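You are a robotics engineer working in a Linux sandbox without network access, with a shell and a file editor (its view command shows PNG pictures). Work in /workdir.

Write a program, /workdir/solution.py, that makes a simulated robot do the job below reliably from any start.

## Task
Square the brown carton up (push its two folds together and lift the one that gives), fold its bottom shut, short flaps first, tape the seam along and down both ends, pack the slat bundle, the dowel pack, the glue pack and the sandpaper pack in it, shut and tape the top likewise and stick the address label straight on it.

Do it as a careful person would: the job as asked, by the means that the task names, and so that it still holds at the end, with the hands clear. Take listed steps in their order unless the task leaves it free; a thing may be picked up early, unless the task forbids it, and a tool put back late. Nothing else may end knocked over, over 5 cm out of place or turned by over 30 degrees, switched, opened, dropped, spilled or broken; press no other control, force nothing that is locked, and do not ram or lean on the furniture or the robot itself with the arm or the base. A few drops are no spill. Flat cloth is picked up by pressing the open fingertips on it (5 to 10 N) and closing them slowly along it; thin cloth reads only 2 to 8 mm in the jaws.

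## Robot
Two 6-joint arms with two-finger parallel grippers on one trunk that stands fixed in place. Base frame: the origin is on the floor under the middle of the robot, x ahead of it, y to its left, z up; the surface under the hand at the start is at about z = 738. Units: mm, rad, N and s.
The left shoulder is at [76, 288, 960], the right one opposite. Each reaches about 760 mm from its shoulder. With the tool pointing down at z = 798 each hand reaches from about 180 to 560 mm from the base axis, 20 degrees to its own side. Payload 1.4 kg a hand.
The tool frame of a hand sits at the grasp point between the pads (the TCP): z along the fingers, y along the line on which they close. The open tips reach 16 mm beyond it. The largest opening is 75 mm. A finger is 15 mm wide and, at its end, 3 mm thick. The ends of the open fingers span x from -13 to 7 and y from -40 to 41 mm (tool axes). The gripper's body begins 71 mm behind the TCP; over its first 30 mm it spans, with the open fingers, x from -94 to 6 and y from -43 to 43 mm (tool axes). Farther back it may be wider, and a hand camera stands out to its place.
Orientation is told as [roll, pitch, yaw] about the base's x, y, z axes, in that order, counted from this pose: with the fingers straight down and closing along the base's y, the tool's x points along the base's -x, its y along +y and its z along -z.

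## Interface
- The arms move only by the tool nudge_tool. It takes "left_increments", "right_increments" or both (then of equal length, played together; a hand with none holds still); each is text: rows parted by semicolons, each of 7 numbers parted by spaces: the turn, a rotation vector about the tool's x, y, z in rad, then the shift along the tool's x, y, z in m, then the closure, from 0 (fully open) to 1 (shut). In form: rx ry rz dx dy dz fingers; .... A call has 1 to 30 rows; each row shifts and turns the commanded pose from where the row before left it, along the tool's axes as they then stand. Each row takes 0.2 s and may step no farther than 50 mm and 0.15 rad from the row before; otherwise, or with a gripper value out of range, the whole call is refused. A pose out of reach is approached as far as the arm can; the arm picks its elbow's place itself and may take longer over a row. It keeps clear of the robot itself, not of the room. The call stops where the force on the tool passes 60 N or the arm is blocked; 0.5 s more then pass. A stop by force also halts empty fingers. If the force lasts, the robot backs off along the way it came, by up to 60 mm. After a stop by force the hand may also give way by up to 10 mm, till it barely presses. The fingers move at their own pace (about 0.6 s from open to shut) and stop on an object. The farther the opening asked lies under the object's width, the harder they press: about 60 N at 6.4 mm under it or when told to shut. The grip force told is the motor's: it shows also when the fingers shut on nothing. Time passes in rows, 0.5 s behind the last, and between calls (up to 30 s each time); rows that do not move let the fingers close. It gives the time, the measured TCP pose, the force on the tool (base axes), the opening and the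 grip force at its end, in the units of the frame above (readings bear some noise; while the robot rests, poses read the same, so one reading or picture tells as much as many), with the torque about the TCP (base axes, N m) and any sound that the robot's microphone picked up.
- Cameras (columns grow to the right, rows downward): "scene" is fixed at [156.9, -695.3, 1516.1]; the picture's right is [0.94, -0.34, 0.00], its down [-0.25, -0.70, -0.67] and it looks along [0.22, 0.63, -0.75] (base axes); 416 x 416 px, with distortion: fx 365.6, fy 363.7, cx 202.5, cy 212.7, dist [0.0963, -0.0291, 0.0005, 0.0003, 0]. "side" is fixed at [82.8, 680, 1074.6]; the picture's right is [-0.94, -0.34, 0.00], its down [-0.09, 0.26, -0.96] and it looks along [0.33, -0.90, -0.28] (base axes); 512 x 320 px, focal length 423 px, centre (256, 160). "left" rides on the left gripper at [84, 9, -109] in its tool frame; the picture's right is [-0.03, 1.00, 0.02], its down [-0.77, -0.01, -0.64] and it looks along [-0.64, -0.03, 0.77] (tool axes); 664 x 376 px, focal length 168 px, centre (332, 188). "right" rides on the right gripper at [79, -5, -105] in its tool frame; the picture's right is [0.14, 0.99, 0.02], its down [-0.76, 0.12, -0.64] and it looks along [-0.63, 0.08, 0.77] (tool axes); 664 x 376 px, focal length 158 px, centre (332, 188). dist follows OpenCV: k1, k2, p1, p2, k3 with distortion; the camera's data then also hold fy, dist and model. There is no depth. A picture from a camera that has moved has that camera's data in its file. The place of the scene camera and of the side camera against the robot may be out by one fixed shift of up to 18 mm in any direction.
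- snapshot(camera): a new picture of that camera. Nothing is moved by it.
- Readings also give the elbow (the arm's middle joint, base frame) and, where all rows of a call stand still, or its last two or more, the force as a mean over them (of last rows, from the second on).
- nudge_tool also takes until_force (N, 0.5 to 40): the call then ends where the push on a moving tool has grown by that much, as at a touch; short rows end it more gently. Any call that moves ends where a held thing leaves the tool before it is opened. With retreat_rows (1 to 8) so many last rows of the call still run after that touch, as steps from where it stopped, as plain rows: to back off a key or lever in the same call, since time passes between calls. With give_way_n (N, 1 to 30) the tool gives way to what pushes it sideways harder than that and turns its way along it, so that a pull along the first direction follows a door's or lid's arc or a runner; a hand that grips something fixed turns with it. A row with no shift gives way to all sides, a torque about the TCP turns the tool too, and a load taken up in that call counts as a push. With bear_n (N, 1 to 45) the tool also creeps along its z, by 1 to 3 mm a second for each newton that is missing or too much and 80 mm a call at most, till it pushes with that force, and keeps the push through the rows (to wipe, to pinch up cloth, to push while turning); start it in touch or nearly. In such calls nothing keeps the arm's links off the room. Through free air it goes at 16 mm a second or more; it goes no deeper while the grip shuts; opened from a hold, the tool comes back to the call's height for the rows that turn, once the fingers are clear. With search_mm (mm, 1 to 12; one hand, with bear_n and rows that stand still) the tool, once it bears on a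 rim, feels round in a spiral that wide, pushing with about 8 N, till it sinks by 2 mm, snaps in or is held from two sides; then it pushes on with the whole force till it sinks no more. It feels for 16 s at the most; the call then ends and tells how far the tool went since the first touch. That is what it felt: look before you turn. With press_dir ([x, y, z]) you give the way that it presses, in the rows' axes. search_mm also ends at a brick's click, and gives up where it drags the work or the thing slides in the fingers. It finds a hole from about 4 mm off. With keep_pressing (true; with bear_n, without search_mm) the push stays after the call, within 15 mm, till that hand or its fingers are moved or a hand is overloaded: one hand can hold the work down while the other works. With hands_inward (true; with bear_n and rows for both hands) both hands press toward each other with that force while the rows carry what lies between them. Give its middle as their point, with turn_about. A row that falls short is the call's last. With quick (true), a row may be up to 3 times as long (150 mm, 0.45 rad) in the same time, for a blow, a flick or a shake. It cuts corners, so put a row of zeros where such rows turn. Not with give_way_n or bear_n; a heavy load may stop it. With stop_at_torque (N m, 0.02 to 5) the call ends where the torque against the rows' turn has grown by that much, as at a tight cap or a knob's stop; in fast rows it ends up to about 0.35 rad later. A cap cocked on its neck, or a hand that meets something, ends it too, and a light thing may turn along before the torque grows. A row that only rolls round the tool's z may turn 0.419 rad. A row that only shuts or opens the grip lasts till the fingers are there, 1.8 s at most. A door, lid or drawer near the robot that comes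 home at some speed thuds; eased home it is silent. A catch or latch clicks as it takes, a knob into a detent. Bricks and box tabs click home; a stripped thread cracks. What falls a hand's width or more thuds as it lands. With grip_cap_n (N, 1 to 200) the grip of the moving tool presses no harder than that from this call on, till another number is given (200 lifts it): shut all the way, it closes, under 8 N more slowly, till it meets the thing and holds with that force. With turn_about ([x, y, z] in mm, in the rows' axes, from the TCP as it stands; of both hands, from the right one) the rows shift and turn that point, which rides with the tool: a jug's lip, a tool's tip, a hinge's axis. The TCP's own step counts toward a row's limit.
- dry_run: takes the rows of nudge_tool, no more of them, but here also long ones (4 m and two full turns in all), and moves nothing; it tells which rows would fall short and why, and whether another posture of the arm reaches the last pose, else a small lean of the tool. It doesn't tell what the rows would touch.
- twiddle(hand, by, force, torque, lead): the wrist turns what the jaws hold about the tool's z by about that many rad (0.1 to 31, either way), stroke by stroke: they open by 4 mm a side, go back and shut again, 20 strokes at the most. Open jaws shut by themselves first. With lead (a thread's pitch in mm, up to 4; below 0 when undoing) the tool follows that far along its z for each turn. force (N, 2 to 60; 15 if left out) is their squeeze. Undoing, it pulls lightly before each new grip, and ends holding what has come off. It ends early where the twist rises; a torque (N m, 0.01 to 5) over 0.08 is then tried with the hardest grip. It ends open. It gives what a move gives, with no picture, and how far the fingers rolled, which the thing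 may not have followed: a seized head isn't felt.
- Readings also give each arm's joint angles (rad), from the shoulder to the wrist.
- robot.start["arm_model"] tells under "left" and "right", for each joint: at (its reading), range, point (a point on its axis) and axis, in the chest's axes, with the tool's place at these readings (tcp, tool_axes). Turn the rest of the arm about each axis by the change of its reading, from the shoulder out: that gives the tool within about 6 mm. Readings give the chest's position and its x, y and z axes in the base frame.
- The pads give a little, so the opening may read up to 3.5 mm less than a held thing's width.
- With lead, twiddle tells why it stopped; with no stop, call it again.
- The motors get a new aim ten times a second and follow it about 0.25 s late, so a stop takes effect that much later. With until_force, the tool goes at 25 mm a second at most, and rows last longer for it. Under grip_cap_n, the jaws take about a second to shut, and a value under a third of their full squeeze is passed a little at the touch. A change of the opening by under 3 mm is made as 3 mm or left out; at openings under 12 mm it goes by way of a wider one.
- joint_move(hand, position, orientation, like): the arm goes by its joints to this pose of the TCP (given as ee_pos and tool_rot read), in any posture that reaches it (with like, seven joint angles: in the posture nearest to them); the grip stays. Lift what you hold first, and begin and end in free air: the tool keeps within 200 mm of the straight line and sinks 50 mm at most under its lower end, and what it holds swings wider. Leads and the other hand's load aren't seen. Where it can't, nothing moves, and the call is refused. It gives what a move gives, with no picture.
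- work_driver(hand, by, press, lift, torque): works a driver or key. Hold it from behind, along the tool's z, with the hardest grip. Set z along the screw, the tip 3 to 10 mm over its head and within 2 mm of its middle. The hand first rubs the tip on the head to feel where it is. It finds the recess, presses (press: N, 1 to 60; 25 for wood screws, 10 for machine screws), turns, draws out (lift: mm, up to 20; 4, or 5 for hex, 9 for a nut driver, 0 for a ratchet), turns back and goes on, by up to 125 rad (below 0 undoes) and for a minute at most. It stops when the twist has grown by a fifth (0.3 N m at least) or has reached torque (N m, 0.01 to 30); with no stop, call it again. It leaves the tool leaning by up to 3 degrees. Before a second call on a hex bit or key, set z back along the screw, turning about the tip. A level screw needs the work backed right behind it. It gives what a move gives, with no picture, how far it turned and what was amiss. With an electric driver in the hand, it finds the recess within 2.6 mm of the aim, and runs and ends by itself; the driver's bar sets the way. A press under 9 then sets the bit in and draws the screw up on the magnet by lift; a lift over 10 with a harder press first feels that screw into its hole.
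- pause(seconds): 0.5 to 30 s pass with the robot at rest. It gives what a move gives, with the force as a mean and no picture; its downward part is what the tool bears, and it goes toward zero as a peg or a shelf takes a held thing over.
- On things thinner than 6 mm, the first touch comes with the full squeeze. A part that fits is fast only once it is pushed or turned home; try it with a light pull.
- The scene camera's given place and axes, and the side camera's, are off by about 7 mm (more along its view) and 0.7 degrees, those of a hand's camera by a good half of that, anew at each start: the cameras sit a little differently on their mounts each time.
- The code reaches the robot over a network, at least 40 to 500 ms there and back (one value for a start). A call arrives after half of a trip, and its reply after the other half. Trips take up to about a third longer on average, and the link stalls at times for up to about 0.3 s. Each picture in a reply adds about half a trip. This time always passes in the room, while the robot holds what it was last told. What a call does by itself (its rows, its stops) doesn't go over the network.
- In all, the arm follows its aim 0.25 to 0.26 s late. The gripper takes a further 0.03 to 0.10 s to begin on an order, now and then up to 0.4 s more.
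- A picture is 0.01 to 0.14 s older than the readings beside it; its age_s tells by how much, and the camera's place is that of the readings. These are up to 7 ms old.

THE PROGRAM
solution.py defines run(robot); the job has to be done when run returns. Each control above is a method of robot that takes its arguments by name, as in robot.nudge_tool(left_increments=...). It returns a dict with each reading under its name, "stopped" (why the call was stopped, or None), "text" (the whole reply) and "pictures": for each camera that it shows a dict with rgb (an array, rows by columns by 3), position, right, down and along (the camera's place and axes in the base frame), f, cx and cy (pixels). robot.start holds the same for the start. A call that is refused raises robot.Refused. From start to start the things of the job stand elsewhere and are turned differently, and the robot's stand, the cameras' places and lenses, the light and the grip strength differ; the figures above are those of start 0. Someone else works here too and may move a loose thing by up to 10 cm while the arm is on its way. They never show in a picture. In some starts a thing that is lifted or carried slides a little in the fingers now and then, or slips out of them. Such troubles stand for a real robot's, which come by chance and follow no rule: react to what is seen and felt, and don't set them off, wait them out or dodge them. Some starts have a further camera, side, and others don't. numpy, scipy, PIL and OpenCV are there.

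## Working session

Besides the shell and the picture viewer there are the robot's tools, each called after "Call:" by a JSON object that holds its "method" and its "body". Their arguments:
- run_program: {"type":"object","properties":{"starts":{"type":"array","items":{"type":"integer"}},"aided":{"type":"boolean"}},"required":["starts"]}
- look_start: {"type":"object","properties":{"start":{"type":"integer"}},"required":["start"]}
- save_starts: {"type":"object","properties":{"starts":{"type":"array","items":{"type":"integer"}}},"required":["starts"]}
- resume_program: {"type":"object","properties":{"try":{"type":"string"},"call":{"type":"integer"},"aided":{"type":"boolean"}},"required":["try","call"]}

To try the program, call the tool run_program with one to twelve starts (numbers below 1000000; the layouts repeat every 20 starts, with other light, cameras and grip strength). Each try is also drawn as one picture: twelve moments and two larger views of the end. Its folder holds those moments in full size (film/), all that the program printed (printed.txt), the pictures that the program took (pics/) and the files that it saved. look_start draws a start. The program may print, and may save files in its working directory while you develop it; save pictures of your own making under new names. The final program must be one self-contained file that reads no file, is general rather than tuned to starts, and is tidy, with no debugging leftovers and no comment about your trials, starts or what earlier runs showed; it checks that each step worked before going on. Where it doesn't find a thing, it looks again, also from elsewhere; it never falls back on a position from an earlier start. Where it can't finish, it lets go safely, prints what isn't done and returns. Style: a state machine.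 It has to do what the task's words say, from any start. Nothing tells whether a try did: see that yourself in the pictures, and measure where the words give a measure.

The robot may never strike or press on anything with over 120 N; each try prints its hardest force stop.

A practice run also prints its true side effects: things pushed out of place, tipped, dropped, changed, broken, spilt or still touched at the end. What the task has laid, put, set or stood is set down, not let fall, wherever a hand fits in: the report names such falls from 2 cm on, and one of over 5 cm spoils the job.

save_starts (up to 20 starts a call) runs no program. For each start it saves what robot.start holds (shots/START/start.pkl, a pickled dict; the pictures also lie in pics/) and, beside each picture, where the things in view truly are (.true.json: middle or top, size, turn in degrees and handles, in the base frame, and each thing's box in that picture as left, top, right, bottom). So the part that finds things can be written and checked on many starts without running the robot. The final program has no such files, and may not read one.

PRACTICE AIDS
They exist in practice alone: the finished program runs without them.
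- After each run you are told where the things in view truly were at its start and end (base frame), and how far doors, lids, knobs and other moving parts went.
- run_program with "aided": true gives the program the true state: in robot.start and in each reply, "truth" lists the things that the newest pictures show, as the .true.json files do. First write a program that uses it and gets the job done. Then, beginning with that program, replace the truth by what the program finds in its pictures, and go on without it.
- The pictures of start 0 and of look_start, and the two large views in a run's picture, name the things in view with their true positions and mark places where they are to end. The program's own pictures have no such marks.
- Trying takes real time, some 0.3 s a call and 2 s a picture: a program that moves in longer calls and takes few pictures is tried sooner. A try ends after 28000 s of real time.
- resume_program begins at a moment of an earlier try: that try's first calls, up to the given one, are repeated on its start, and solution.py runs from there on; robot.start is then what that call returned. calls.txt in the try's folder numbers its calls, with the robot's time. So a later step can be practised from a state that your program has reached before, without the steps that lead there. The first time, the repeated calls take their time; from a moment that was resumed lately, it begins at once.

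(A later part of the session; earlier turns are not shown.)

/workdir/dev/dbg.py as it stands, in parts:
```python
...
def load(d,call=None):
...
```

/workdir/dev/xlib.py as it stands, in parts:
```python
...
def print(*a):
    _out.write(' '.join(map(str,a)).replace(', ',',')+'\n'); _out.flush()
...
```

View /workdir/runs/103_start269/film.png

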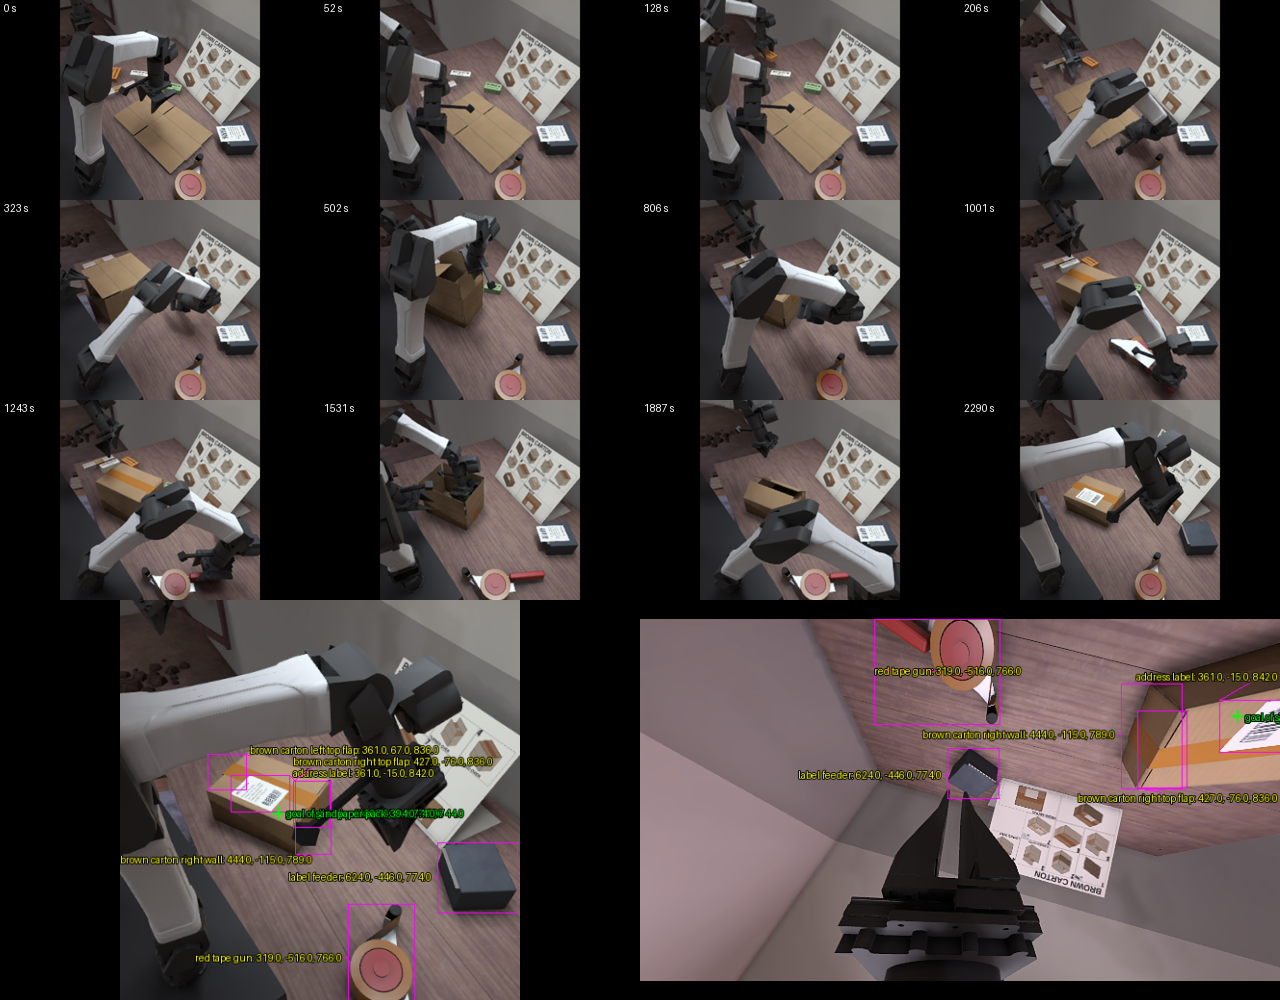

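```bash
cd /workdir && sed -n 2255,2345p solution.py; head -5 runs/103_start273/calls.txt; awk '{print $1,$2,$3,$4,$5}' runs/103_start273/calls.txt | sed -n 395,470p | paste - - - - | cut -c1-200; cat runs/103_start273/pics/$(ls runs/103_start273/pics | grep json | sed -n 100p)
```

```text
            options = Options(np.stack([above("right", first, 90), first, shifted(last, 70 * EZ), last, drawn_back(last)], 1), self.jaws_for(gun),
                              liking=np.add.outer([-apart(gun.pose, goal) / 60 for goal in goals], liking).ravel())
            if len(goals) and rate("right", options, scenes).max() >= ENOUGH:
                break
        else:
            spots = self.gun_spots(side, 20)
            self.shift_gun(spots[self.ease_of(grips[liking.argmax()], spots) >= 24])
            return
        goal, grip = divmod(self.plan({"right": options}, scenes, "turn the tape gun over")["right"], len(grips))
        self.pick(gun, "right", grips[grip], 90)
        last = goals[goal] @ self.held["right"][1]
        self.go({"right": shifted(last, 70 * EZ)})
        arms.move({"right": shifted(last, 10 * EZ)}, step=15)
        self.put_down("right", goals[goal], 10)
        arms.move({"right": drawn_back(last, 70)}, step=10)
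        gun.pose = spots[goal]

    def taping_scenes(self):
        return [self.around(self.things["tape gun"]) + self.carton.folded(range(4), SQUARE).boxes()] * 5

    def tape(self):
        """Runs a strip up the right end and along the seam to past its middle, while the left hand holds the flaps down."""
        arms, gun = self.arms, self.things["tape gun"]
        way = self.plan(taping_options(self.carton), self.taping_scenes(), "tape the seam")["left"]
        holding = lambda: taping_options(self.carton)["left"].poses[way, 0]
        self.pick(gun, "right", TAPING_GRIP, 110)
        grip = self.held["right"][1]
        arms.grip("left", WIDEST)
        self.go({"right": gun_poses(self.carton, [(180, -20, 45)], grip)[0], "left": shifted(holding(), 80 * EZ)})
        self.glance()
        hold, spring = holding(), 0 if self.carton.is_shut() else 6
        arms.move({"left": [shifted(hold, 65 * EZ)] + [leaning("left", hold, -force * EZ, TIP) for force in (spring, 14)]}, step=12)
        if abs(arms.tip("left")[2] - top_of(self.carton)[2, 3]) > 20:
            raise Trouble("the fingers don't hold the flaps down")
        self.carton = self.carton.folded(range(4), SQUARE)
        self.glance()
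        top, roller, trim = top_of(self.carton), (inverse(grip) @ ROLLER)[:3, 3], np.zeros(3)
        for row in UP_THE_WALL + ALONG_THE_TOP:
            pose, push = shifted(gun_poses(self.carton, [row], grip)[0], top[:3, :3] @ trim), top[:3, :3] @ (row[3], 0, row[4])
            arms.move({"right": leaning("right", pose, push, roller), "left": leaning("left", hold, push * (-0.8, -0.8, 0) - 14 * EZ, TIP)}, step=10)
            miss = apply(inverse(top) @ arms.pose("right"), roller) - (row[0], 0, row[1])
            trim = np.clip((miss[0] if row[3] and row[1] < -20 else trim[0], trim[1] - 0.6 * miss[1], miss[2] if row[4] else trim[2]),
                           (-9, -20, -9), (6, 20, 6))
            if row[4] and miss[2] < -18:
                arms.move({"right": [shifted(arms.pose("right"), top[:3, :3] @ (12, 0, up)) for up in (0, 70)]}, step=10)
                break
        arms.move({"left": [hold, shifted(hold, 70 * EZ)]})
        self.go({"right": shifted(gun.pose @ grip, 110 * EZ)})
        self.put_down("right", gun.pose)
        return self.check_tape

    def check_tape(self):
        """Looks for tape from the middle of the seam to down the right end; it is redder than the card beside it."""
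        self.inspect()
        if not self.carton.is_shut():
            return self.fold_long
        top, eyes = top_of(self.carton), []
        way, aside = np.meshgrid((10, 30, 50, 70, 90, 110, 138, 158), (-10, -5, 0, 5, 10, -50, -42, 42, 50))
        seen = taped = np.zeros(way.shape[1], bool)
        while len(eyes) < 3 and not taped.all():
            self.take_view("right", apply(top, (100, 0, -15)), (230, 340), unlike=eyes, facing=top[:3, 0])
            view = self.arms.look("right")
            pixels = view.project(apply(top, np.stack([np.minimum(way, 124), aside, np.minimum(124 - way, 0)], -1)))
            redness, shown = view.colours(pixels) @ (1, 0, -1), view.shows(pixels).all(0)
            seen, taped = seen | shown, taped | shown & (np.median(redness[:5], 0) - np.median(redness[5:], 0) > 0.18)
            eyes.append(view.pose[:3, 3])
        bare = seen & ~taped
        self.visits["strip", self.strips] += 1
        if bare.any() and self.visits["strip", self.strips] < 4:
            return self.ready_gun
        if bare.any():
            print("Not done: a strip of tape has a gap.")
        self.strips += 1
        return {2: self.tip_over, 4: self.return_gun}.get(self.strips, self.turn_round)

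    def turn_round(self):
        """Turns the shut carton, stroke by stroke, till its other end is on the right."""
        goal = self.places["work"] @ about(2, math.pi)
        if apart(self.carton.place(), goal) < 35:
            self.carton = self.last_seen = self.carton.moved(self.carton.place() @ about(2, math.pi))
            return self.ready_gun
        left = wrap(yaw_of(goal) - self.carton.yaw)
        self.slide_carton(goal @ about(2, left / math.ceil(abs(left) / rad(100) + 1e-6) - left))
        return self.turn_round

    def return_gun(self):
        gun = self.things["tape gun"]
        self.examine(gun)
        if apart(gun.pose, gun.home) < 35:
            return self.take_label
        if side_of(gun.pose):
1 2.1 s nudge_tool
2 3.9 s nudge_tool
3 8.0 s nudge_tool
4 9.7 s nudge_tool
5 10.8 s nudge_tool
395 883.2 s snapshot 	396 886.6 s nudge_tool 	397 887.0 s snapshot 	398 889.3 s nudge_tool 
399 891.1 s nudge_tool 	400 895.9 s nudge_tool 	401 902.4 s nudge_tool 	402 902.8 s snapshot 
403 903.4 s snapshot 	404 905.1 s nudge_tool 	405 908.4 s nudge_tool 	406 911.0 s nudge_tool 
407 913.6 s nudge_tool 	408 914.6 s nudge_tool 	409 917.4 s nudge_tool 	410 919.3 s nudge_tool 
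411 919.7 s snapshot 	412 926.1 s nudge_tool 	413 926.4 s snapshot 	414 936.0 s nudge_tool 
415 937.8 s nudge_tool 	416 943.0 s nudge_tool 	417 943.3 s snapshot 	418 943.9 s snapshot 
419 945.6 s nudge_tool 	420 948.9 s nudge_tool 	421 951.5 s nudge_tool 	422 954.1 s nudge_tool 
423 955.2 s nudge_tool 	424 957.8 s nudge_tool 	425 959.6 s nudge_tool 	426 959.9 s snapshot 
427 962.7 s nudge_tool 	428 963.1 s snapshot 	429 967.8 s nudge_tool 	430 968.1 s snapshot 
431 973.4 s nudge_tool 	432 973.8 s snapshot 	433 975.5 s nudge_tool 	434 982.8 s nudge_tool 
435 986.9 s nudge_tool 	436 987.2 s snapshot 	437 989.4 s nudge_tool 	438 990.9 s nudge_tool 
439 994.0 s nudge_tool 	440 995.8 s nudge_tool 	441 998.4 s nudge_tool 	442 1005.5 s nudge_tool 
443 1009.5 s nudge_tool 	444 1010.6 s joint_move 	445 1010.9 s snapshot 	446 1011.5 s snapshot 
447 1015.6 s nudge_tool 	448 1016.0 s snapshot 	449 1016.5 s snapshot 	450 1018.6 s nudge_tool 
451 1020.1 s nudge_tool 	452 1021.8 s nudge_tool 	453 1023.5 s nudge_tool 	454 1025.0 s nudge_tool 
455 1027.0 s nudge_tool 	456 1028.5 s nudge_tool 	457 1030.4 s nudge_tool 	458 1031.9 s nudge_tool 
459 1033.7 s nudge_tool 	460 1035.4 s nudge_tool 	461 1037.2 s nudge_tool 	462 1039.1 s nudge_tool 
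463 1041.5 s nudge_tool 	464 1043.6 s nudge_tool 	465 1050.8 s nudge_tool 	466 1053.7 s nudge_tool 
467 1054.8 s joint_move 	468 1057.8 s nudge_tool 	469 1059.3 s nudge_tool 	470 1061.1 s nudge_tool 
{"position": [283.7, 212.5, 1057.1], "right": [0.9058, 0.423, 0.0245], "down": [0.0662, -0.1985, 0.9779], "along": [0.4185, -0.8841, -0.2077], "f": 166.0, "cx": 332.0, "cy": 188.0, "age_s": 0.033}
```

```bash
cd /workdir && sed -n 1290,1358p solution.py
```

```text
        return found

    def take_view(self, hand, target, distances=(290, 400), avoid=None, boxes=(), unlike=(), facing=EZ):
        """Takes a hand to where its camera sees the target's face, from another side than the cameras at unlike."""
        poses = viewpoints(target, distances)
        scores, q = rate(hand, Options(poses[:, None], self.arms.width(hand), touching=0), [self.around()]), joints_for(hand, poses)[0]
        poses, q = poses[scores >= 20], q[scores >= 20]
        if not len(q):
            raise Trouble(f"the {hand} camera can't get a view")
        balls, sights = arm_balls(hand, q, self.arms.width(hand)), (poses @ CAMERA)[:, :3, 3] - target
        others = [self.arms.balls(OTHER[hand])] + ([] if avoid is None else [avoid])
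        gap = np.min([gap_between(balls, b) - 35 for b in others] + [gap_to_boxes(balls, [*self.scene(), *boxes])], 0)
        merit = np.minimum(gap, 40) - 2 * np.abs(q - self.arms.joints(hand)).max(1) + np.minimum(SIDE[hand] * poses[:, 1, 3] - 100, 0) / 12
        screens = TRUNK + ([] if covered(target, [self.footprint(self.carton)]) else self.carton.boxes())
        for offset in vec((0, 0, 0), (70, 0, 0), (-70, 0, 0), (0, 70, 0), (0, -70, 0)):
            merit -= 8 * (first_hit(target + offset, sights - offset, *map(np.array, zip(*screens))) < 1)
        sights /= np.linalg.norm(sights, axis=1, keepdims=True)
        merit += 80 * np.minimum(sights @ facing, 0.5)
        for eye in unlike:
            merit -= 20 * np.maximum(sights @ unit(eye - target), 0.3)
        self.arms.travel(hand, poses[merit.argmax()] if gap[merit.argmax()] > 5 else tool_pose(hand, ASIDE), self.scene())

    def views_of(self, target, hands, distances=(290, 400), views=()):
        """These views and one more from each of the hands, each from another side."""
        views = list(views)
        for hand in hands:
            if not len(self.arms.carried[hand]):
                self.take_view(hand, target, distances, unlike=[view.pose[:3, 3] for view in views])
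                views.append(self.arms.look(hand))
        return views

    def see_carton(self, views, reach=10, tries=0, least=0.45):
        guesses = [self.carton]
        if reach > 100:
            guesses += [self.carton._replace(pitch=pitch, yaw=self.carton.yaw + rad(turned), shear=0.0)
                        for pitch, turned in ((0.0, 0), (0.0, 90), (SQUARE, 0), (SQUARE, 180))]
        fits = [guess.fit(views, reach, tries) for guess in guesses]
        if tries and apart(self.last_seen.pose(), self.carton.pose()) > NEAR:
            fits.append(self.last_seen.fit(views, reach, tries // 2))
        carton, fit = max(fits, key=lambda found: found[1] + 0.04 * (found is fits[0]))
        if fit < least * self.clarity:
            return False
        self.carton = self.last_seen = carton
        self.clarity = np.clip(0.7 * self.clarity + 0.3 * fit, 0.4, 0.7)
        return True

    def inspect(self):
        """Looks the carton over from two sides, and from more, and farther afield, if that leaves doubt."""
        views = []
        for distances, *search in (((290, 400), 30, 8, 0.65), ((330, 460), 80, 30, 0.6), ((380, 520), 130, 25, 0.5)):
            views = self.views_of(self.carton.pose()[:3, 3], HANDS, distances, views)
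            if self.see_carton(views, *search):
                return
        raise Trouble("the carton isn't found")

    def is_new_doubt(self, pose):
        """Notes that a quick look has missed a thing at this pose. If it did so before and the thing was there, the view is to blame."""
        case = np.r_[pose[:3, 3], min((self.arms.tip(h) for h in HANDS), key=lambda tip: np.linalg.norm(tip - pose[:3, 3]))]
        self.doubts.append(case)
        return all(np.abs(case - other).max() > 10 for other in self.doubts[:-1])

    def glance(self):
        """Looks at the carton from where the hands are, just before they touch it."""
        before = self.carton
        if not self.see_carton([self.arms.look(h) for h in HANDS]) or apart(before.pose(), self.carton.pose()) > NEAR:
            if self.is_new_doubt(before.pose()):
                raise Moved("the carton has moved")
            self.carton = before
```

```bash
cd /workdir/dev && cat > vt.py <<'E'
"""vt.py RUN : the tape-check pictures of clean runs"""
import sys,glob,os,json,numpy as np,cv2,importlib.util
sp=importlib.util.spec_from_file_location('s','/workdir/solution.py'); S=importlib.util.module_from_spec(sp); sp.loader.exec_module(S)
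N=len(S.UP_THE_WALL+S.ALONG_THE_TOP)
def checks(d):
    pics=sorted((int(os.path.basename(p).split('_')[0]),p) for p in glob.glob(d+'/pics/*.png'))
    out=[]
    for k in range(1,len(pics)-3):
        gap=pics[k][0]-pics[k-1][0]
        j=json.load(open(pics[k-1][1][:-3]+'json'))
        seq=''.join(os.path.basename(p).split('_')[1][0] for _,p in pics[k-4:k+4])
        if gap>=N+4 and seq[:7]=='lrlrlrr' and pics[k-1][0]-pics[k-4][0]<=5: out.append((gap,pics[k][1],pics[k+1][1],pics[k+2][1]))
        elif gap>=N+4 and seq[:4]=='lrlr' and pics[k-1][0]-pics[k-4][0]<=5: print('  odd',d[-3:],pics[k][0],gap,seq)
    return out
if __name__=='__main__':
    print(N)
    for d in sorted(glob.glob(f'/workdir/runs/{sys.argv[1]}_start*')):
        print(d[-3:],[(g,os.path.basename(c)) for g,a,b,c in checks(d)])
E
python3 vt.py 103
```

```text
14
260 [(26, '548_right.png'), (25, '630_right.png'), (25, '974_right.png'), (26, '1056_right.png')]
261 [(25, '494_right.png'), (25, '578_right.png'), (24, '932_right.png'), (24, '1030_right.png')]
265 [(26, '427_right.png'), (26, '510_right.png'), (25, '883_right.png'), (25, '983_right.png')]
268 [(26, '456_right.png'), (26, '542_right.png'), (26, '912_right.png'), (25, '994_right.png')]
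269 [(26, '429_right.png'), (25, '637_right.png'), (24, '1007_right.png'), (25, '1087_right.png')]
270 [(26, '538_right.png'), (25, '592_right.png'), (26, '674_right.png'), (25, '1018_right.png'), (26, '1114_right.png')]
272 [(26, '457_right.png'), (26, '540_right.png'), (25, '927_right.png'), (25, '1009_right.png')]
273 [(26, '445_right.png'), (25, '530_right.png'), (25, '883_right.png'), (25, '966_right.png')]
274 [(26, '526_right.png'), (26, '609_right.png'), (26, '956_right.png'), (25, '1057_right.png')]
275 [(26, '533_right.png'), (26, '618_right.png'), (25, '974_right.png'), (25, '1074_right.png')]
277 [(26, '489_right.png'), (25, '572_right.png'), (26, '916_right.png'), (26, '998_right.png')]
279 [(26, '537_right.png'), (26, '621_right.png'), (25, '965_right.png'), (25, '1046_right.png')]
```

```bash
cd /workdir/dev && cat > vt2.py <<'E'
from vt import *
rows=[]
for d in sorted(glob.glob(f'/workdir/runs/{sys.argv[1]}_start*')):
    cs=checks(d)[-4:]; ims=[]
    for (g,a,b,c),nm in zip(cs,('bottom 1','bottom 2','top 1','top 2')):
        im=cv2.imread(c)[188-105:188+95,332-110:332+110]
        im=np.uint8(255*(np.clip(im/np.percentile(im,98),0,1))**.7)
        cv2.putText(im,f"{d[-3:]} {nm}",(3,13),0,.45,(0,255,255),1); ims.append(im)
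    rows.append(np.hstack(ims))
h=len(rows)//2
cv2.imwrite('/workdir/pics/tape103.png',np.hstack([np.vstack(rows[:h]),np.zeros((200*h,10,3),np.uint8),np.vstack(rows[h:])]))
ims=[]
for d in sorted(glob.glob(f'/workdir/runs/{sys.argv[1]}_start*')):
    im=cv2.imread(sorted(glob.glob(d+'/film/11_*.png'))[0]); im=cv2.resize(im,(416,416)); cv2.putText(im,d[-3:],(3,16),0,.6,(0,255,255),2); ims.append(im)
cv2.imwrite('/workdir/pics/end103.png',np.vstack([np.hstack(ims[i:i+4]) for i in range(0,12,4)]))
E
python3 vt2.py 103
```

```text
(no output)
```

View /workdir/pics/tape103.png

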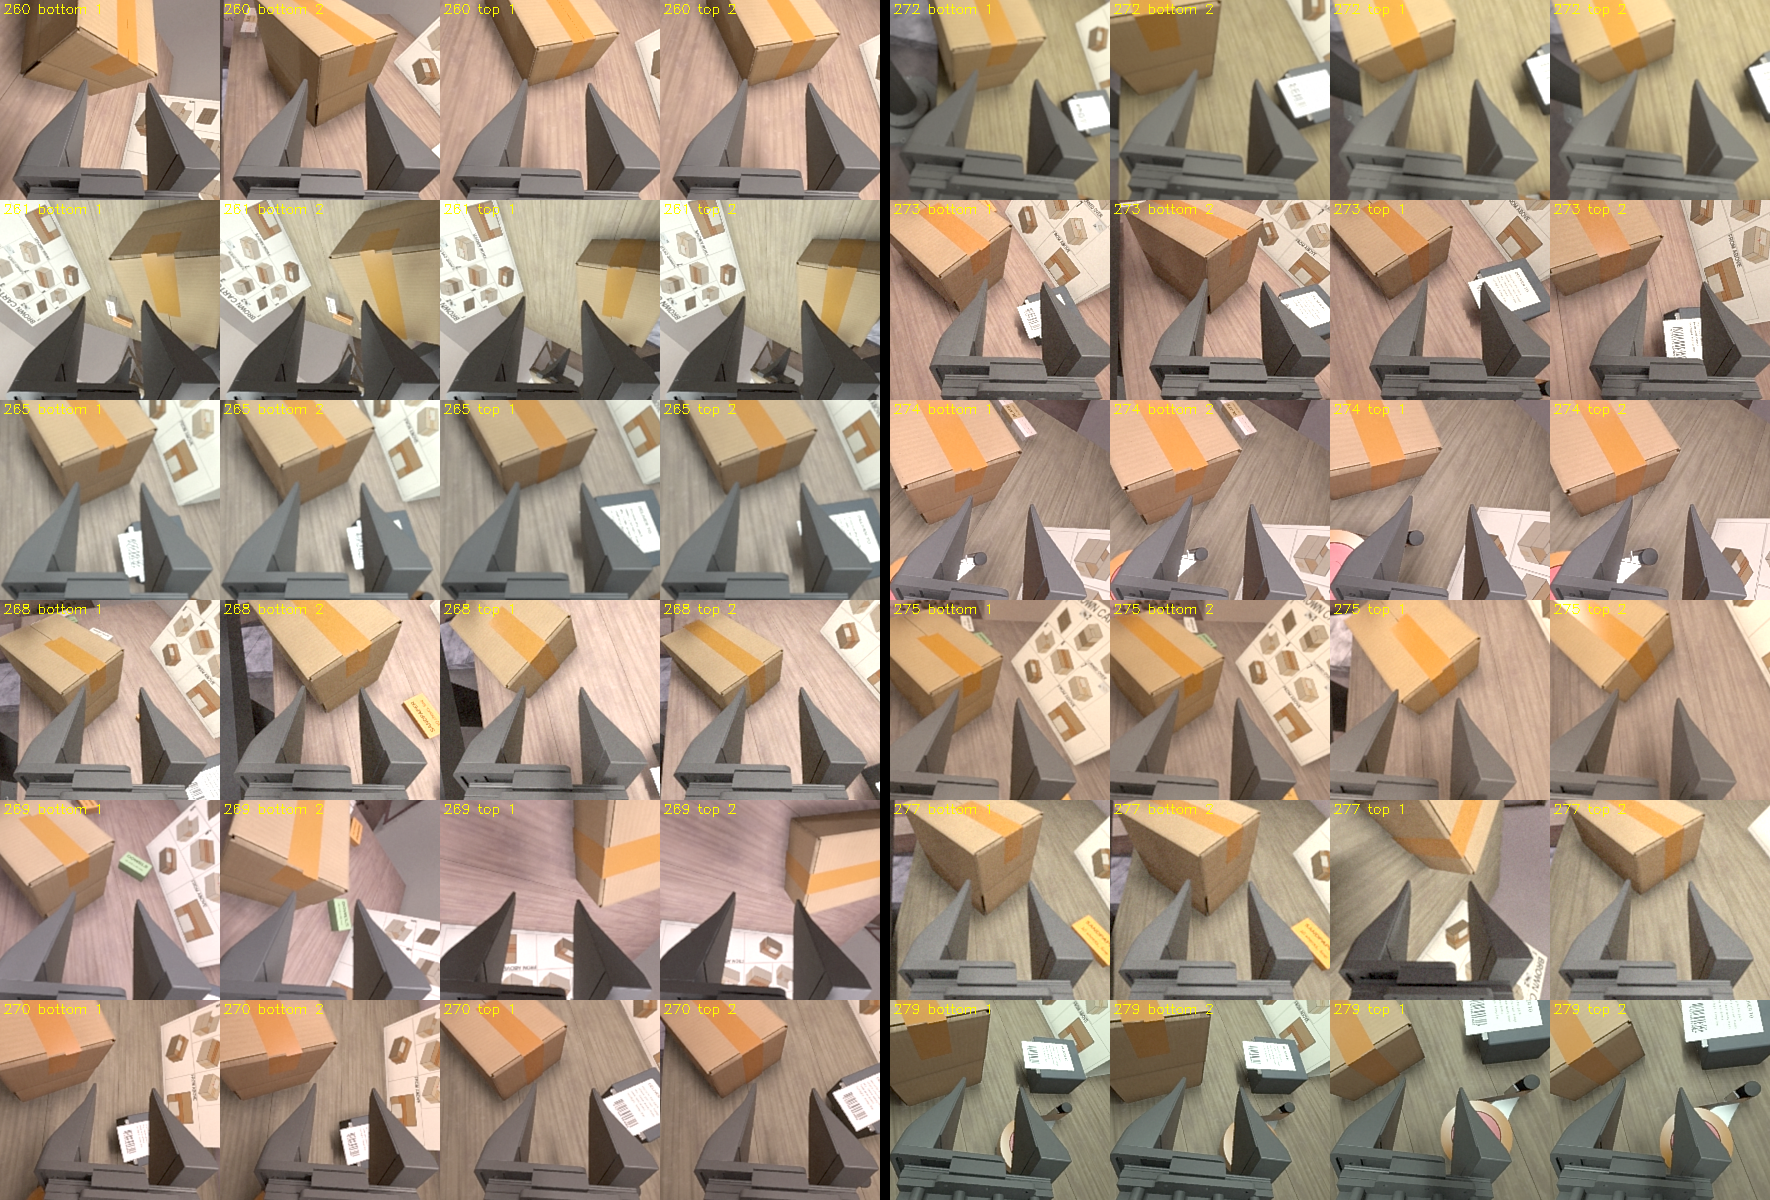

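View /workdir/pics/end103.png

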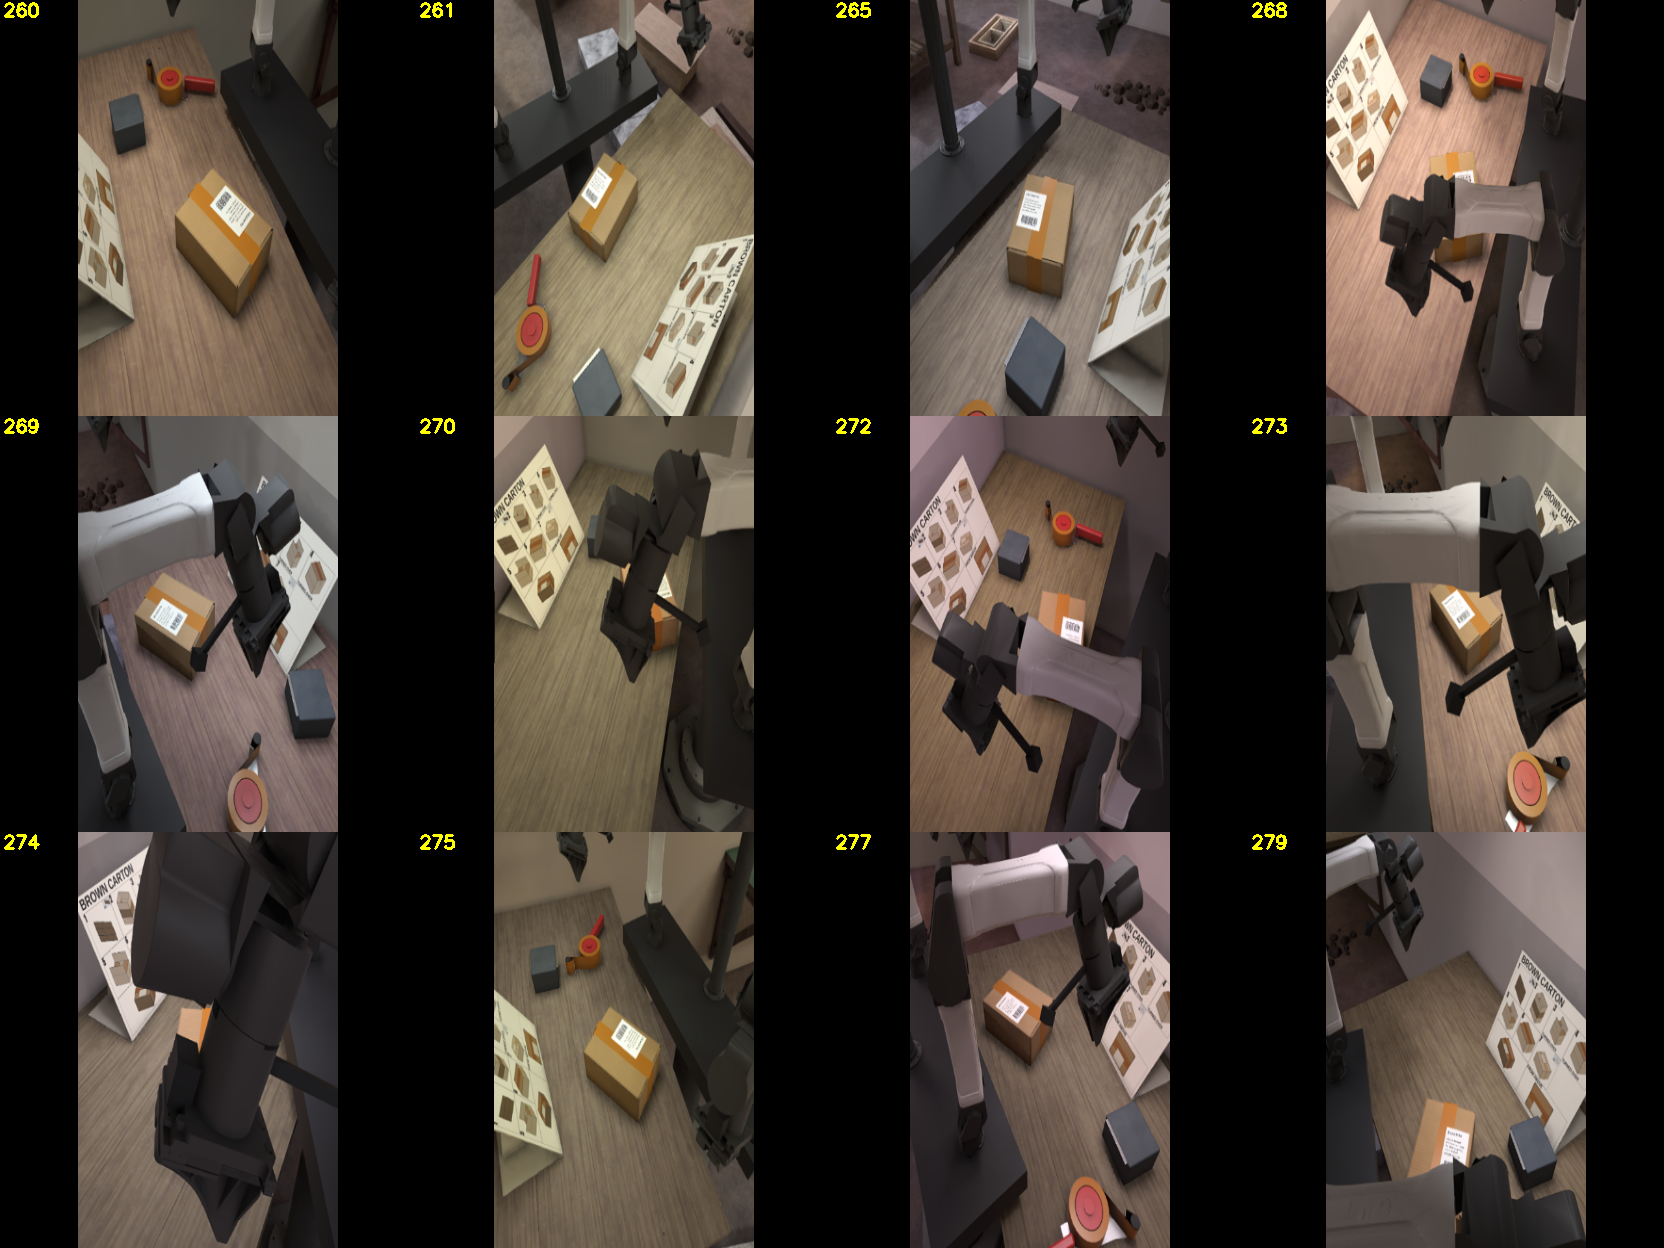

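```bash
cd /workdir/dev && cat > vt3.py <<'E'
from vt import *
def crop(p,P,w,h,z=1):
    j=json.load(open(p[:-3]+'json')); d=np.array(P)-j['position']; a=d@j['along']
    c=(float(j['cx']+j['f']*(d@j['right'])/a),float(j['cy']+j['f']*(d@j['down'])/a))
    im=cv2.resize(cv2.getRectSubPix(cv2.imread(p),(int(w/z),int(h/z)),c),(w,h),interpolation=cv2.INTER_CUBIC)
    return np.uint8(255*(np.clip(im/np.percentile(im,98),0,1))**.7), -d[2]/np.linalg.norm(d)
C={'260':(376,-6),'261':(394,8),'265':(369,38),'268':(376,4),'269':(394,-4),'270':(379,-10),'272':(378,0),'273':(365,40),'274':(388,-9),'275':(378,-8),'277':(376,-4),'279':(366,-12)}
rows=[]
for d in sorted(glob.glob('/workdir/runs/103_start*')):
    cs=checks(d)[-4:]; ims=[]
    for k,nm,z in ((1,'bottom',930),(3,'top',845)):
        im,_=max((crop(p,(*C[d[-3:]],z),280,240,1.2) for p in cs[k][1:3]),key=lambda t:t[1])
        cv2.putText(im,f"{d[-3:]} {nm}",(3,13),0,.45,(0,255,255),1); ims.append(im)
    rows.append(np.hstack(ims))
cv2.imwrite('/workdir/pics/seam103.png',np.vstack([np.hstack(rows[i:i+3]) for i in range(0,12,3)]))
rows=[]
for s in ('265','272'):
    d=f'/workdir/runs/103_start{s}'; cs=checks(d); n=lambda p:int(os.path.basename(p).split('_')[0])
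    ps=sorted((p for p in glob.glob(d+'/pics/*.png') if n(cs[1][3])+60<n(p)<n(cs[2][3])-90),key=n)
    ims=[]
    for p in ps:
        j=json.load(open(p[:-3]+'json')); v=np.array((*C[s],780.))-j['position']
        if v@j['along']/np.linalg.norm(v)>.6 and -v[2]/np.linalg.norm(v)>.88:
            im,_=crop(p,(*C[s],780),240,220,1.3); cv2.putText(im,s+' '+os.path.basename(p)[:-4],(3,13),0,.45,(0,255,255),1); ims.append(im)
    print(s,len(ps),len(ims)); ims=[ims[int(i)] for i in np.linspace(0,len(ims)-1,14)]
    rows+= [np.hstack(ims[:7]),np.hstack(ims[7:])]
cv2.imwrite('/workdir/pics/packs103.png',np.vstack(rows))
E
python3 vt3.py; cmp /workdir/solution.py /workdir/runs/103_start265/solution.py && echo "solution.py is the version that was run"
```

```text
265 52 10
272 57 7
solution.py is the version that was run
```

View /workdir/pics/seam103.png

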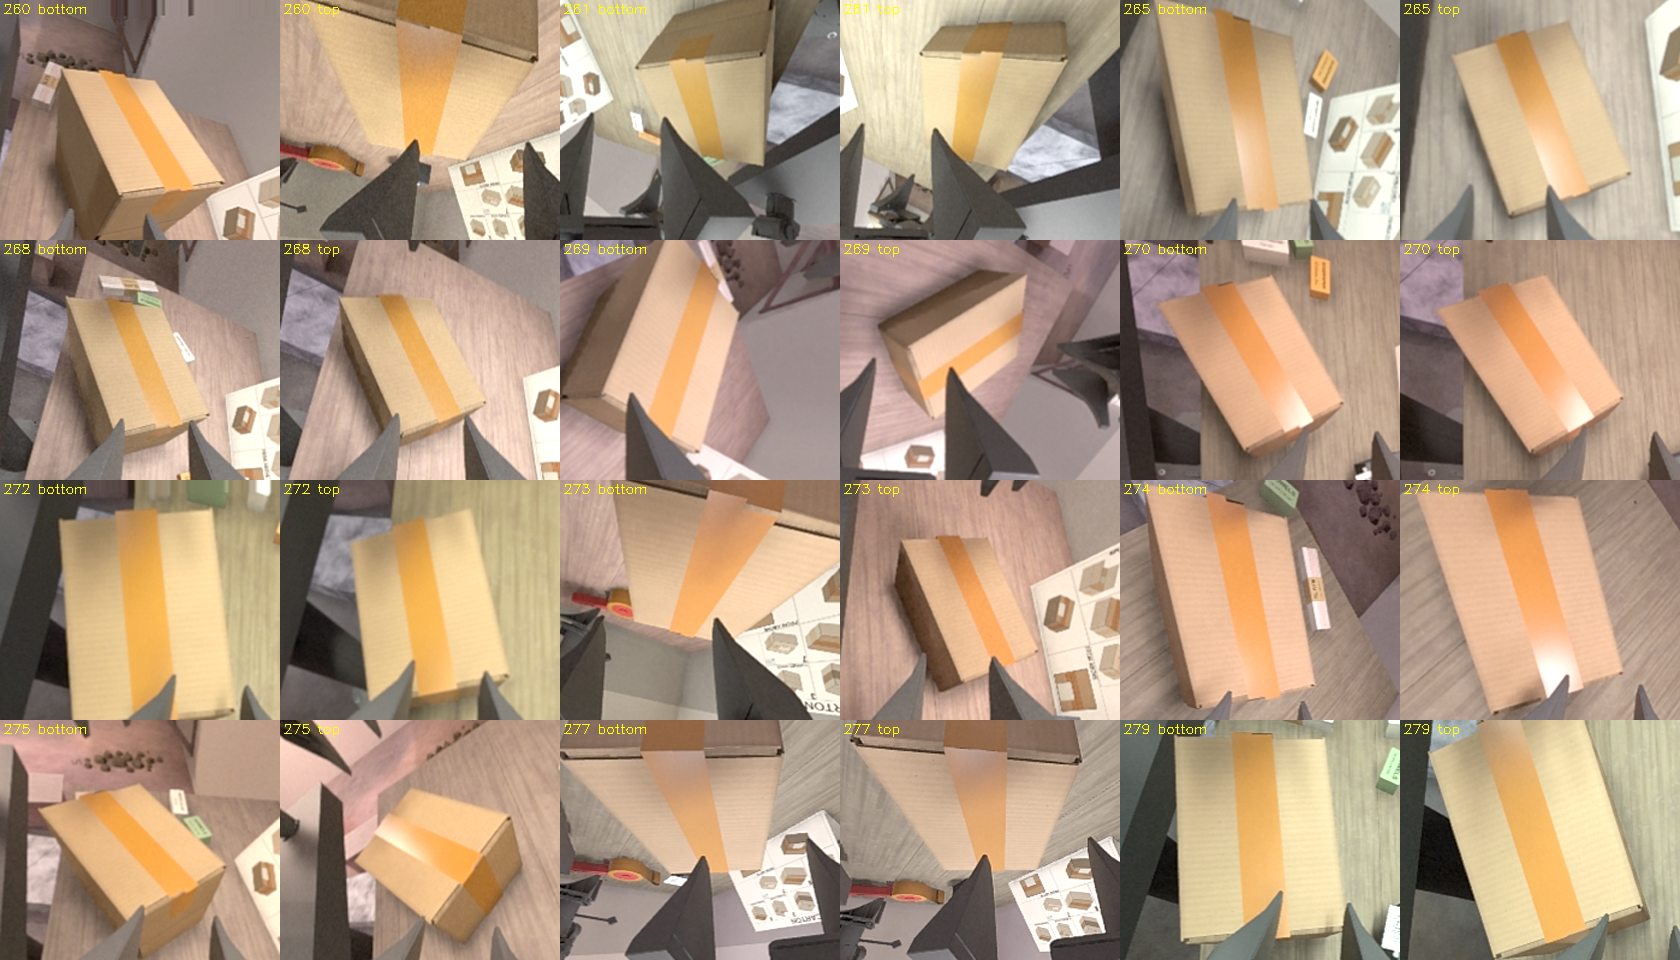

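View /workdir/pics/packs103.png

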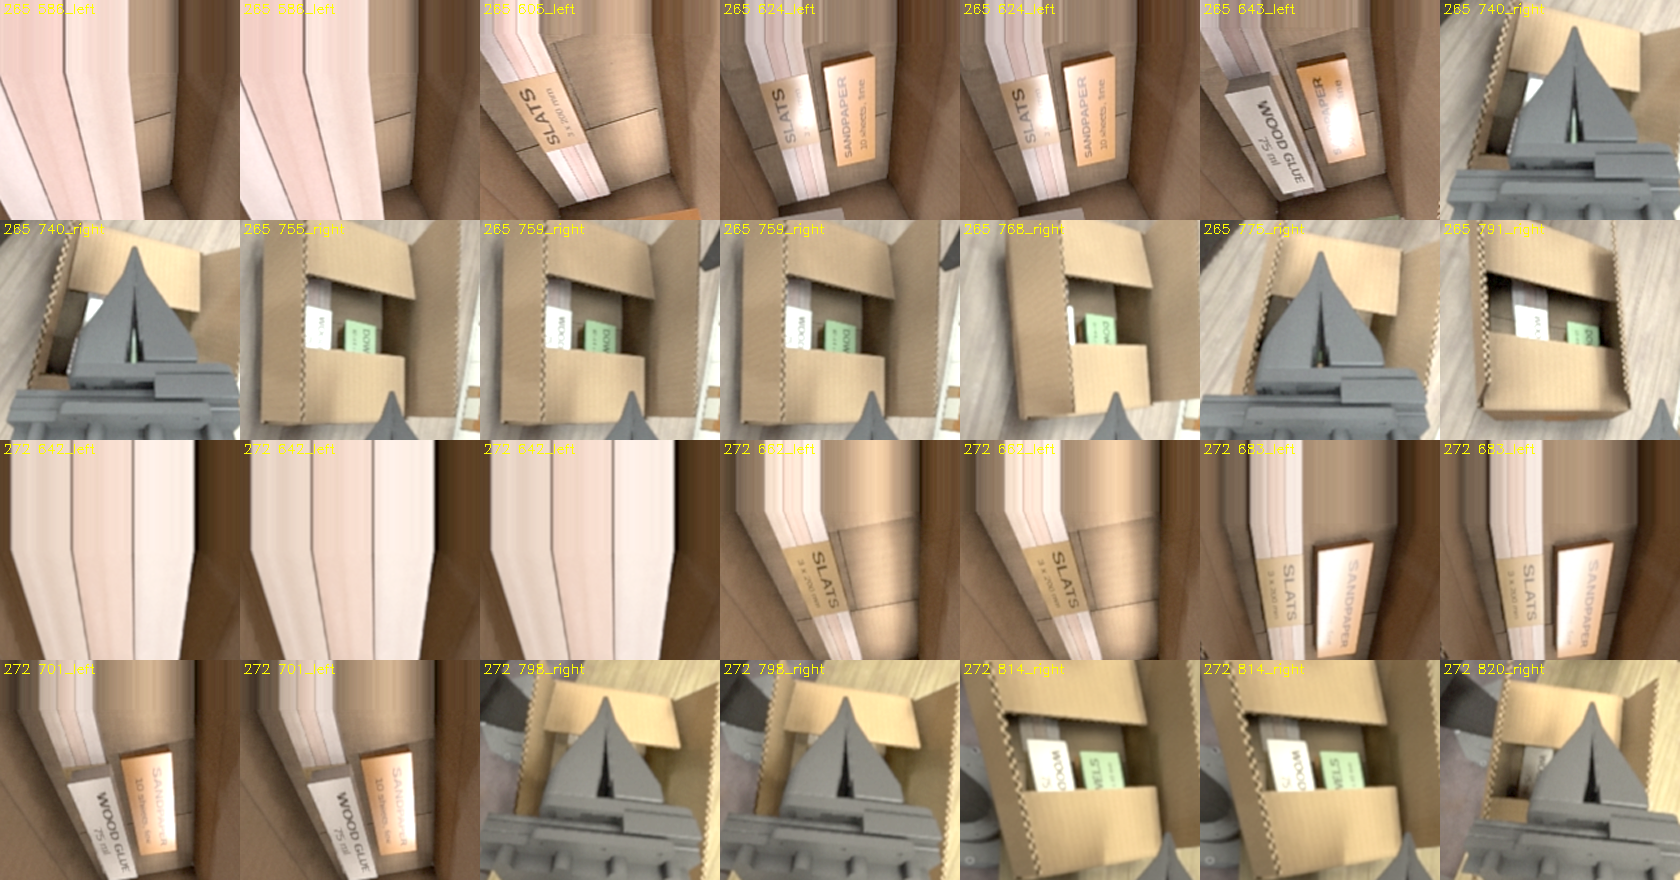

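```bash
cd /workdir && grep -nE "PACKS|sandpaper|dowel|glue|packed|SLOT|STOW" solution.py | cut -c1-200; sed -n '/    def pack(self)/,/^    def take_label/p' solution.py | head -70; sed -n 2550,2623p solution.py
```

```text
633:PACKS = ("slat bundle", "sandpaper pack", "glue pack", "dowel pack")
639:    "dowel pack": ((42, 23.5, 16), 0.04, [(tint(-2, 0), tint(-5, 1))]),
640:    "sandpaper pack": ((49.5, 25.5, 12), 0.04, [(tint(1.2, 1, 0.2), tint(2, 2, 0.3))]),
642:    "glue pack": ((54.5, 20, 17), 0.04, [(tint(-1, -1.4, 0.6), tint(-4, -5)), (tint(-1.4, 0, 0.6), tint(-5, 2))]),
746:        shape = Shape(boxes, guess, self.tint, 10 if size < 200 else 16, self.name in PACKS)
1186:        self.things, self.packed, self.lost = {}, [], []
1196:        skipped = [*without, *self.packed, *(thing for thing, _ in self.held.values())]
1284:                         for thing in (waiting if waiting[0].name in PACKS else waiting[:1])]
1366:        if thing in self.lost and thing.name in PACKS:
1549:        if thing.name in PACKS:
1554:        arms.grip(hand, min(arms.width(hand) + (14 if thing.name in PACKS else 30), WIDEST))
1557:        if thing.name in PACKS:
1714:        packs, gun = [self.things[name] for name in PACKS], self.things["tape gun"]
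1814:        packs = [self.things[name] for name in PACKS]
2004:        if least > (48 if self.packed or self.visits["overfold"] >= 3 else 78) or max(carton.flap1, carton.flap3) > rad(20):
2393:        layer, row = divmod(PACKS.index(pack.name), 2)
2394:        below = 2 * self.things[PACKS[row]].half[2] * layer
2398:        waiting = [self.things[name] for name in PACKS if self.things[name] not in self.packed]
2419:        self.packed.append(pack)
2577:                self.packed.append(thing)
2586:                 ("shutting and taping its bottom", self.strips >= 2), ("packing it", len(self.packed) == len(PACKS)),
    def pack(self):
        waiting = [self.things[name] for name in PACKS if self.things[name] not in self.packed]
        if not waiting:
            return self.fold_short
        pack = waiting[0]
        grips, liking = pack_grips(pack)
        play = min(106 - pack.half[0], 22)
        ends = np.array([placed(along, 0, abs(tilt) / 3) @ about(0, rad(tilt)) @ about(2, end)
                         for along in (0, -play, play) for tilt in range(-12, 13, 4) for end in (0, math.pi)])
        liking = liking - 25 * np.abs(ends[:, 1:2, 2])
        rise = 2 * TOP + FLAP + 20 + pack.half[0] / 4 + pack.half[2] - (self.slot_for(pack)[2, 3] - self.floor)
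        options, scenes = self.carry_options(pack, grips, liking, self.slot_for(pack) @ ends, rise), [self.scene(pack)] * 4
        hand = self.handiest(options, scenes)
        if rate(hand, options[hand], scenes).max() < ENOUGH and self.shift_pack(pack):
            return self.pack
        end, grip = divmod(self.plan({hand: options[hand]}, scenes, f"pack the {pack.name}")[hand], len(grips))
        self.pick(pack, hand, grips[grip], 55)
        over = lambda: above(hand, self.slot_for(pack) @ ends[end] @ self.held[hand][1], rise)
        self.go({hand: over()})
        self.glance()
        self.arms.move({hand: over()})
        self.put_down(hand, self.slot_for(pack) @ ends[end], rise)
        self.packed.append(pack)
        if len(waiting) == 1:
            self.inspect()
        return self.pack

    # ------------------------------------------------------------ labelling
    def plan_laying(self, carton, grips, ease=math.inf):
        """How well the label can be laid on the carton and pressed down, with the best of these grips and the best spot for that."""
        scene, plans = self.around() + carton.boxes(), []
        for spot in LABEL_SPOTS:
            over, last = top_of(carton) @ spot @ LAYING[[0, -1], None] @ grips
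            scores = np.minimum(ease, rate("right", Options(np.stack([over, last, drawn_out(last)], 1), 14), [scene] * 3))
            scores += (scores >= ENOUGH) * 9 * (1 - np.abs(grips[:, 1, 2]))
            pinning = choose(pinning_options(top_of(carton) @ spot, last[scores.argmax()]), [scene] * 5)[0]
            plans.append((scores.max() + 3 * min(pinning - 22, 0), grips[scores.argmax()], spot))
        return max(plans, key=lambda plan: plan[0])

    def see_label(self, views, near):
        """The pose of the label where it lies on the carton, or None."""
        guesses = [near @ placed(x, y, 2, rad(yaw)) for x in (0, -22, 22) for y in (0, -16, 16) for yaw in (0, -12, 12)]
        rows = [BENT_LABEL.settle((*T[:3, 3], yaw_of(T), 0, 0, 0.2), (12, 12, 3, 0.2, 0.1, 0.05, 0.3), views, (4.5, 3, 2, 1.4, 1)) for T in guesses]
        total, seen = BENT_LABEL.evidence(rows, views, 3.0)
        fit, (x, y, _, yaw, *_) = max(zip(total / (seen + 30), rows), key=lambda found: found[0])
        return placed(x, y, top_of(self.carton)[2, 3], yaw) if fit > 0.28 else None

    def take_label(self):
                self.forget_load(hand)
            if hand not in self.held and arms.opening[hand] < 25 and arms.width(hand) > 1:
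                arms.move({hand: arms.pose(hand)}, step=15)
                arms.grip(hand, min(arms.width(hand) + 25, WIDEST))
        for hand in HANDS:
            self.back_off(hand)
        for hand, (thing, grip) in list(self.held.items()):
            self.go({hand: shifted(thing.pose @ grip, 60 * EZ)})
            self.put_down(hand, thing.pose)

    def has_fallen_in(self, pack):
        """A pack that was lost over the carton is in it, unless it is seen beside it."""
        over_carton = lambda margin: covered(pack.pose[:3, 3], [self.footprint(self.carton, margin)])
        return over_carton(25) and (not self.see_thing(pack, self.views_of(pack.pose[:3, 3], HANDS * 2), 250) or over_carton(0))

    def recover(self):
        """Lets go, looks how things stand now, and takes up the step that was broken off."""
        if not self.carton:
            return self.interrupted
        if self.label_laid:
            self.interrupted = self.pin_label
            self.free_label()
        self.let_go()
        self.inspect()
        while self.lost:
            thing = self.lost[-1]
            if self.interrupted == self.pack and self.has_fallen_in(thing):
                self.packed.append(thing)
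            else:
                self.examine(thing)
            self.lost.pop()
        return {self.fold_short: self.stand_up, self.fold_long: self.stand_up, self.tape: self.ready_gun,
                self.pin_label: self.press_label}.get(self.interrupted, self.interrupted)

    def give_up(self):
        steps = (("squaring the carton", bool(self.carton) and abs(self.carton.shear) < rad(25)),
                 ("shutting and taping its bottom", self.strips >= 2), ("packing it", len(self.packed) == len(PACKS)),
                 ("shutting and taping its top", self.strips >= 4), ("sticking the label on", self.label_stuck))
        print("Not done:", ", ".join(name for name, done in steps if not done) or "the last check")
        if self.carton:
            with contextlib.suppress(Trouble):
                self.let_go()
            with contextlib.suppress(Trouble):
                self.withdraw()

    def withdraw(self):
        self.go({hand: tool_pose(hand, HOME) for hand in HANDS})

    def advance(self, state):
        """Runs a state and gives the next one; None at the end."""
        name = state.__name__
        self.visits[name] += 1
        if self.visits[name] > MOST_VISITS.get(name, 20) or self.setbacks[name] >= MOST_SETBACKS:
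            return self.give_up
        try:
            following = state()
        except (Trouble, ValueError, IndexError) as trouble:
            print(f"{name.replace('_', ' ')}: {trouble}")
            self.setbacks[name] += 0.3 if isinstance(trouble, Moved) else 1
            if state != self.recover:
                self.interrupted = state
                self.mishaps += [] if isinstance(trouble, Moved) else [dict(self.arms.aimed)]
            return self.recover
        self.setbacks[name] = 0
        if state == self.interrupted:
            self.mishaps = []
        return following


def run(robot):
    job = Job(robot)
    state = job.survey
    while state:
        state = job.advance(state)
```

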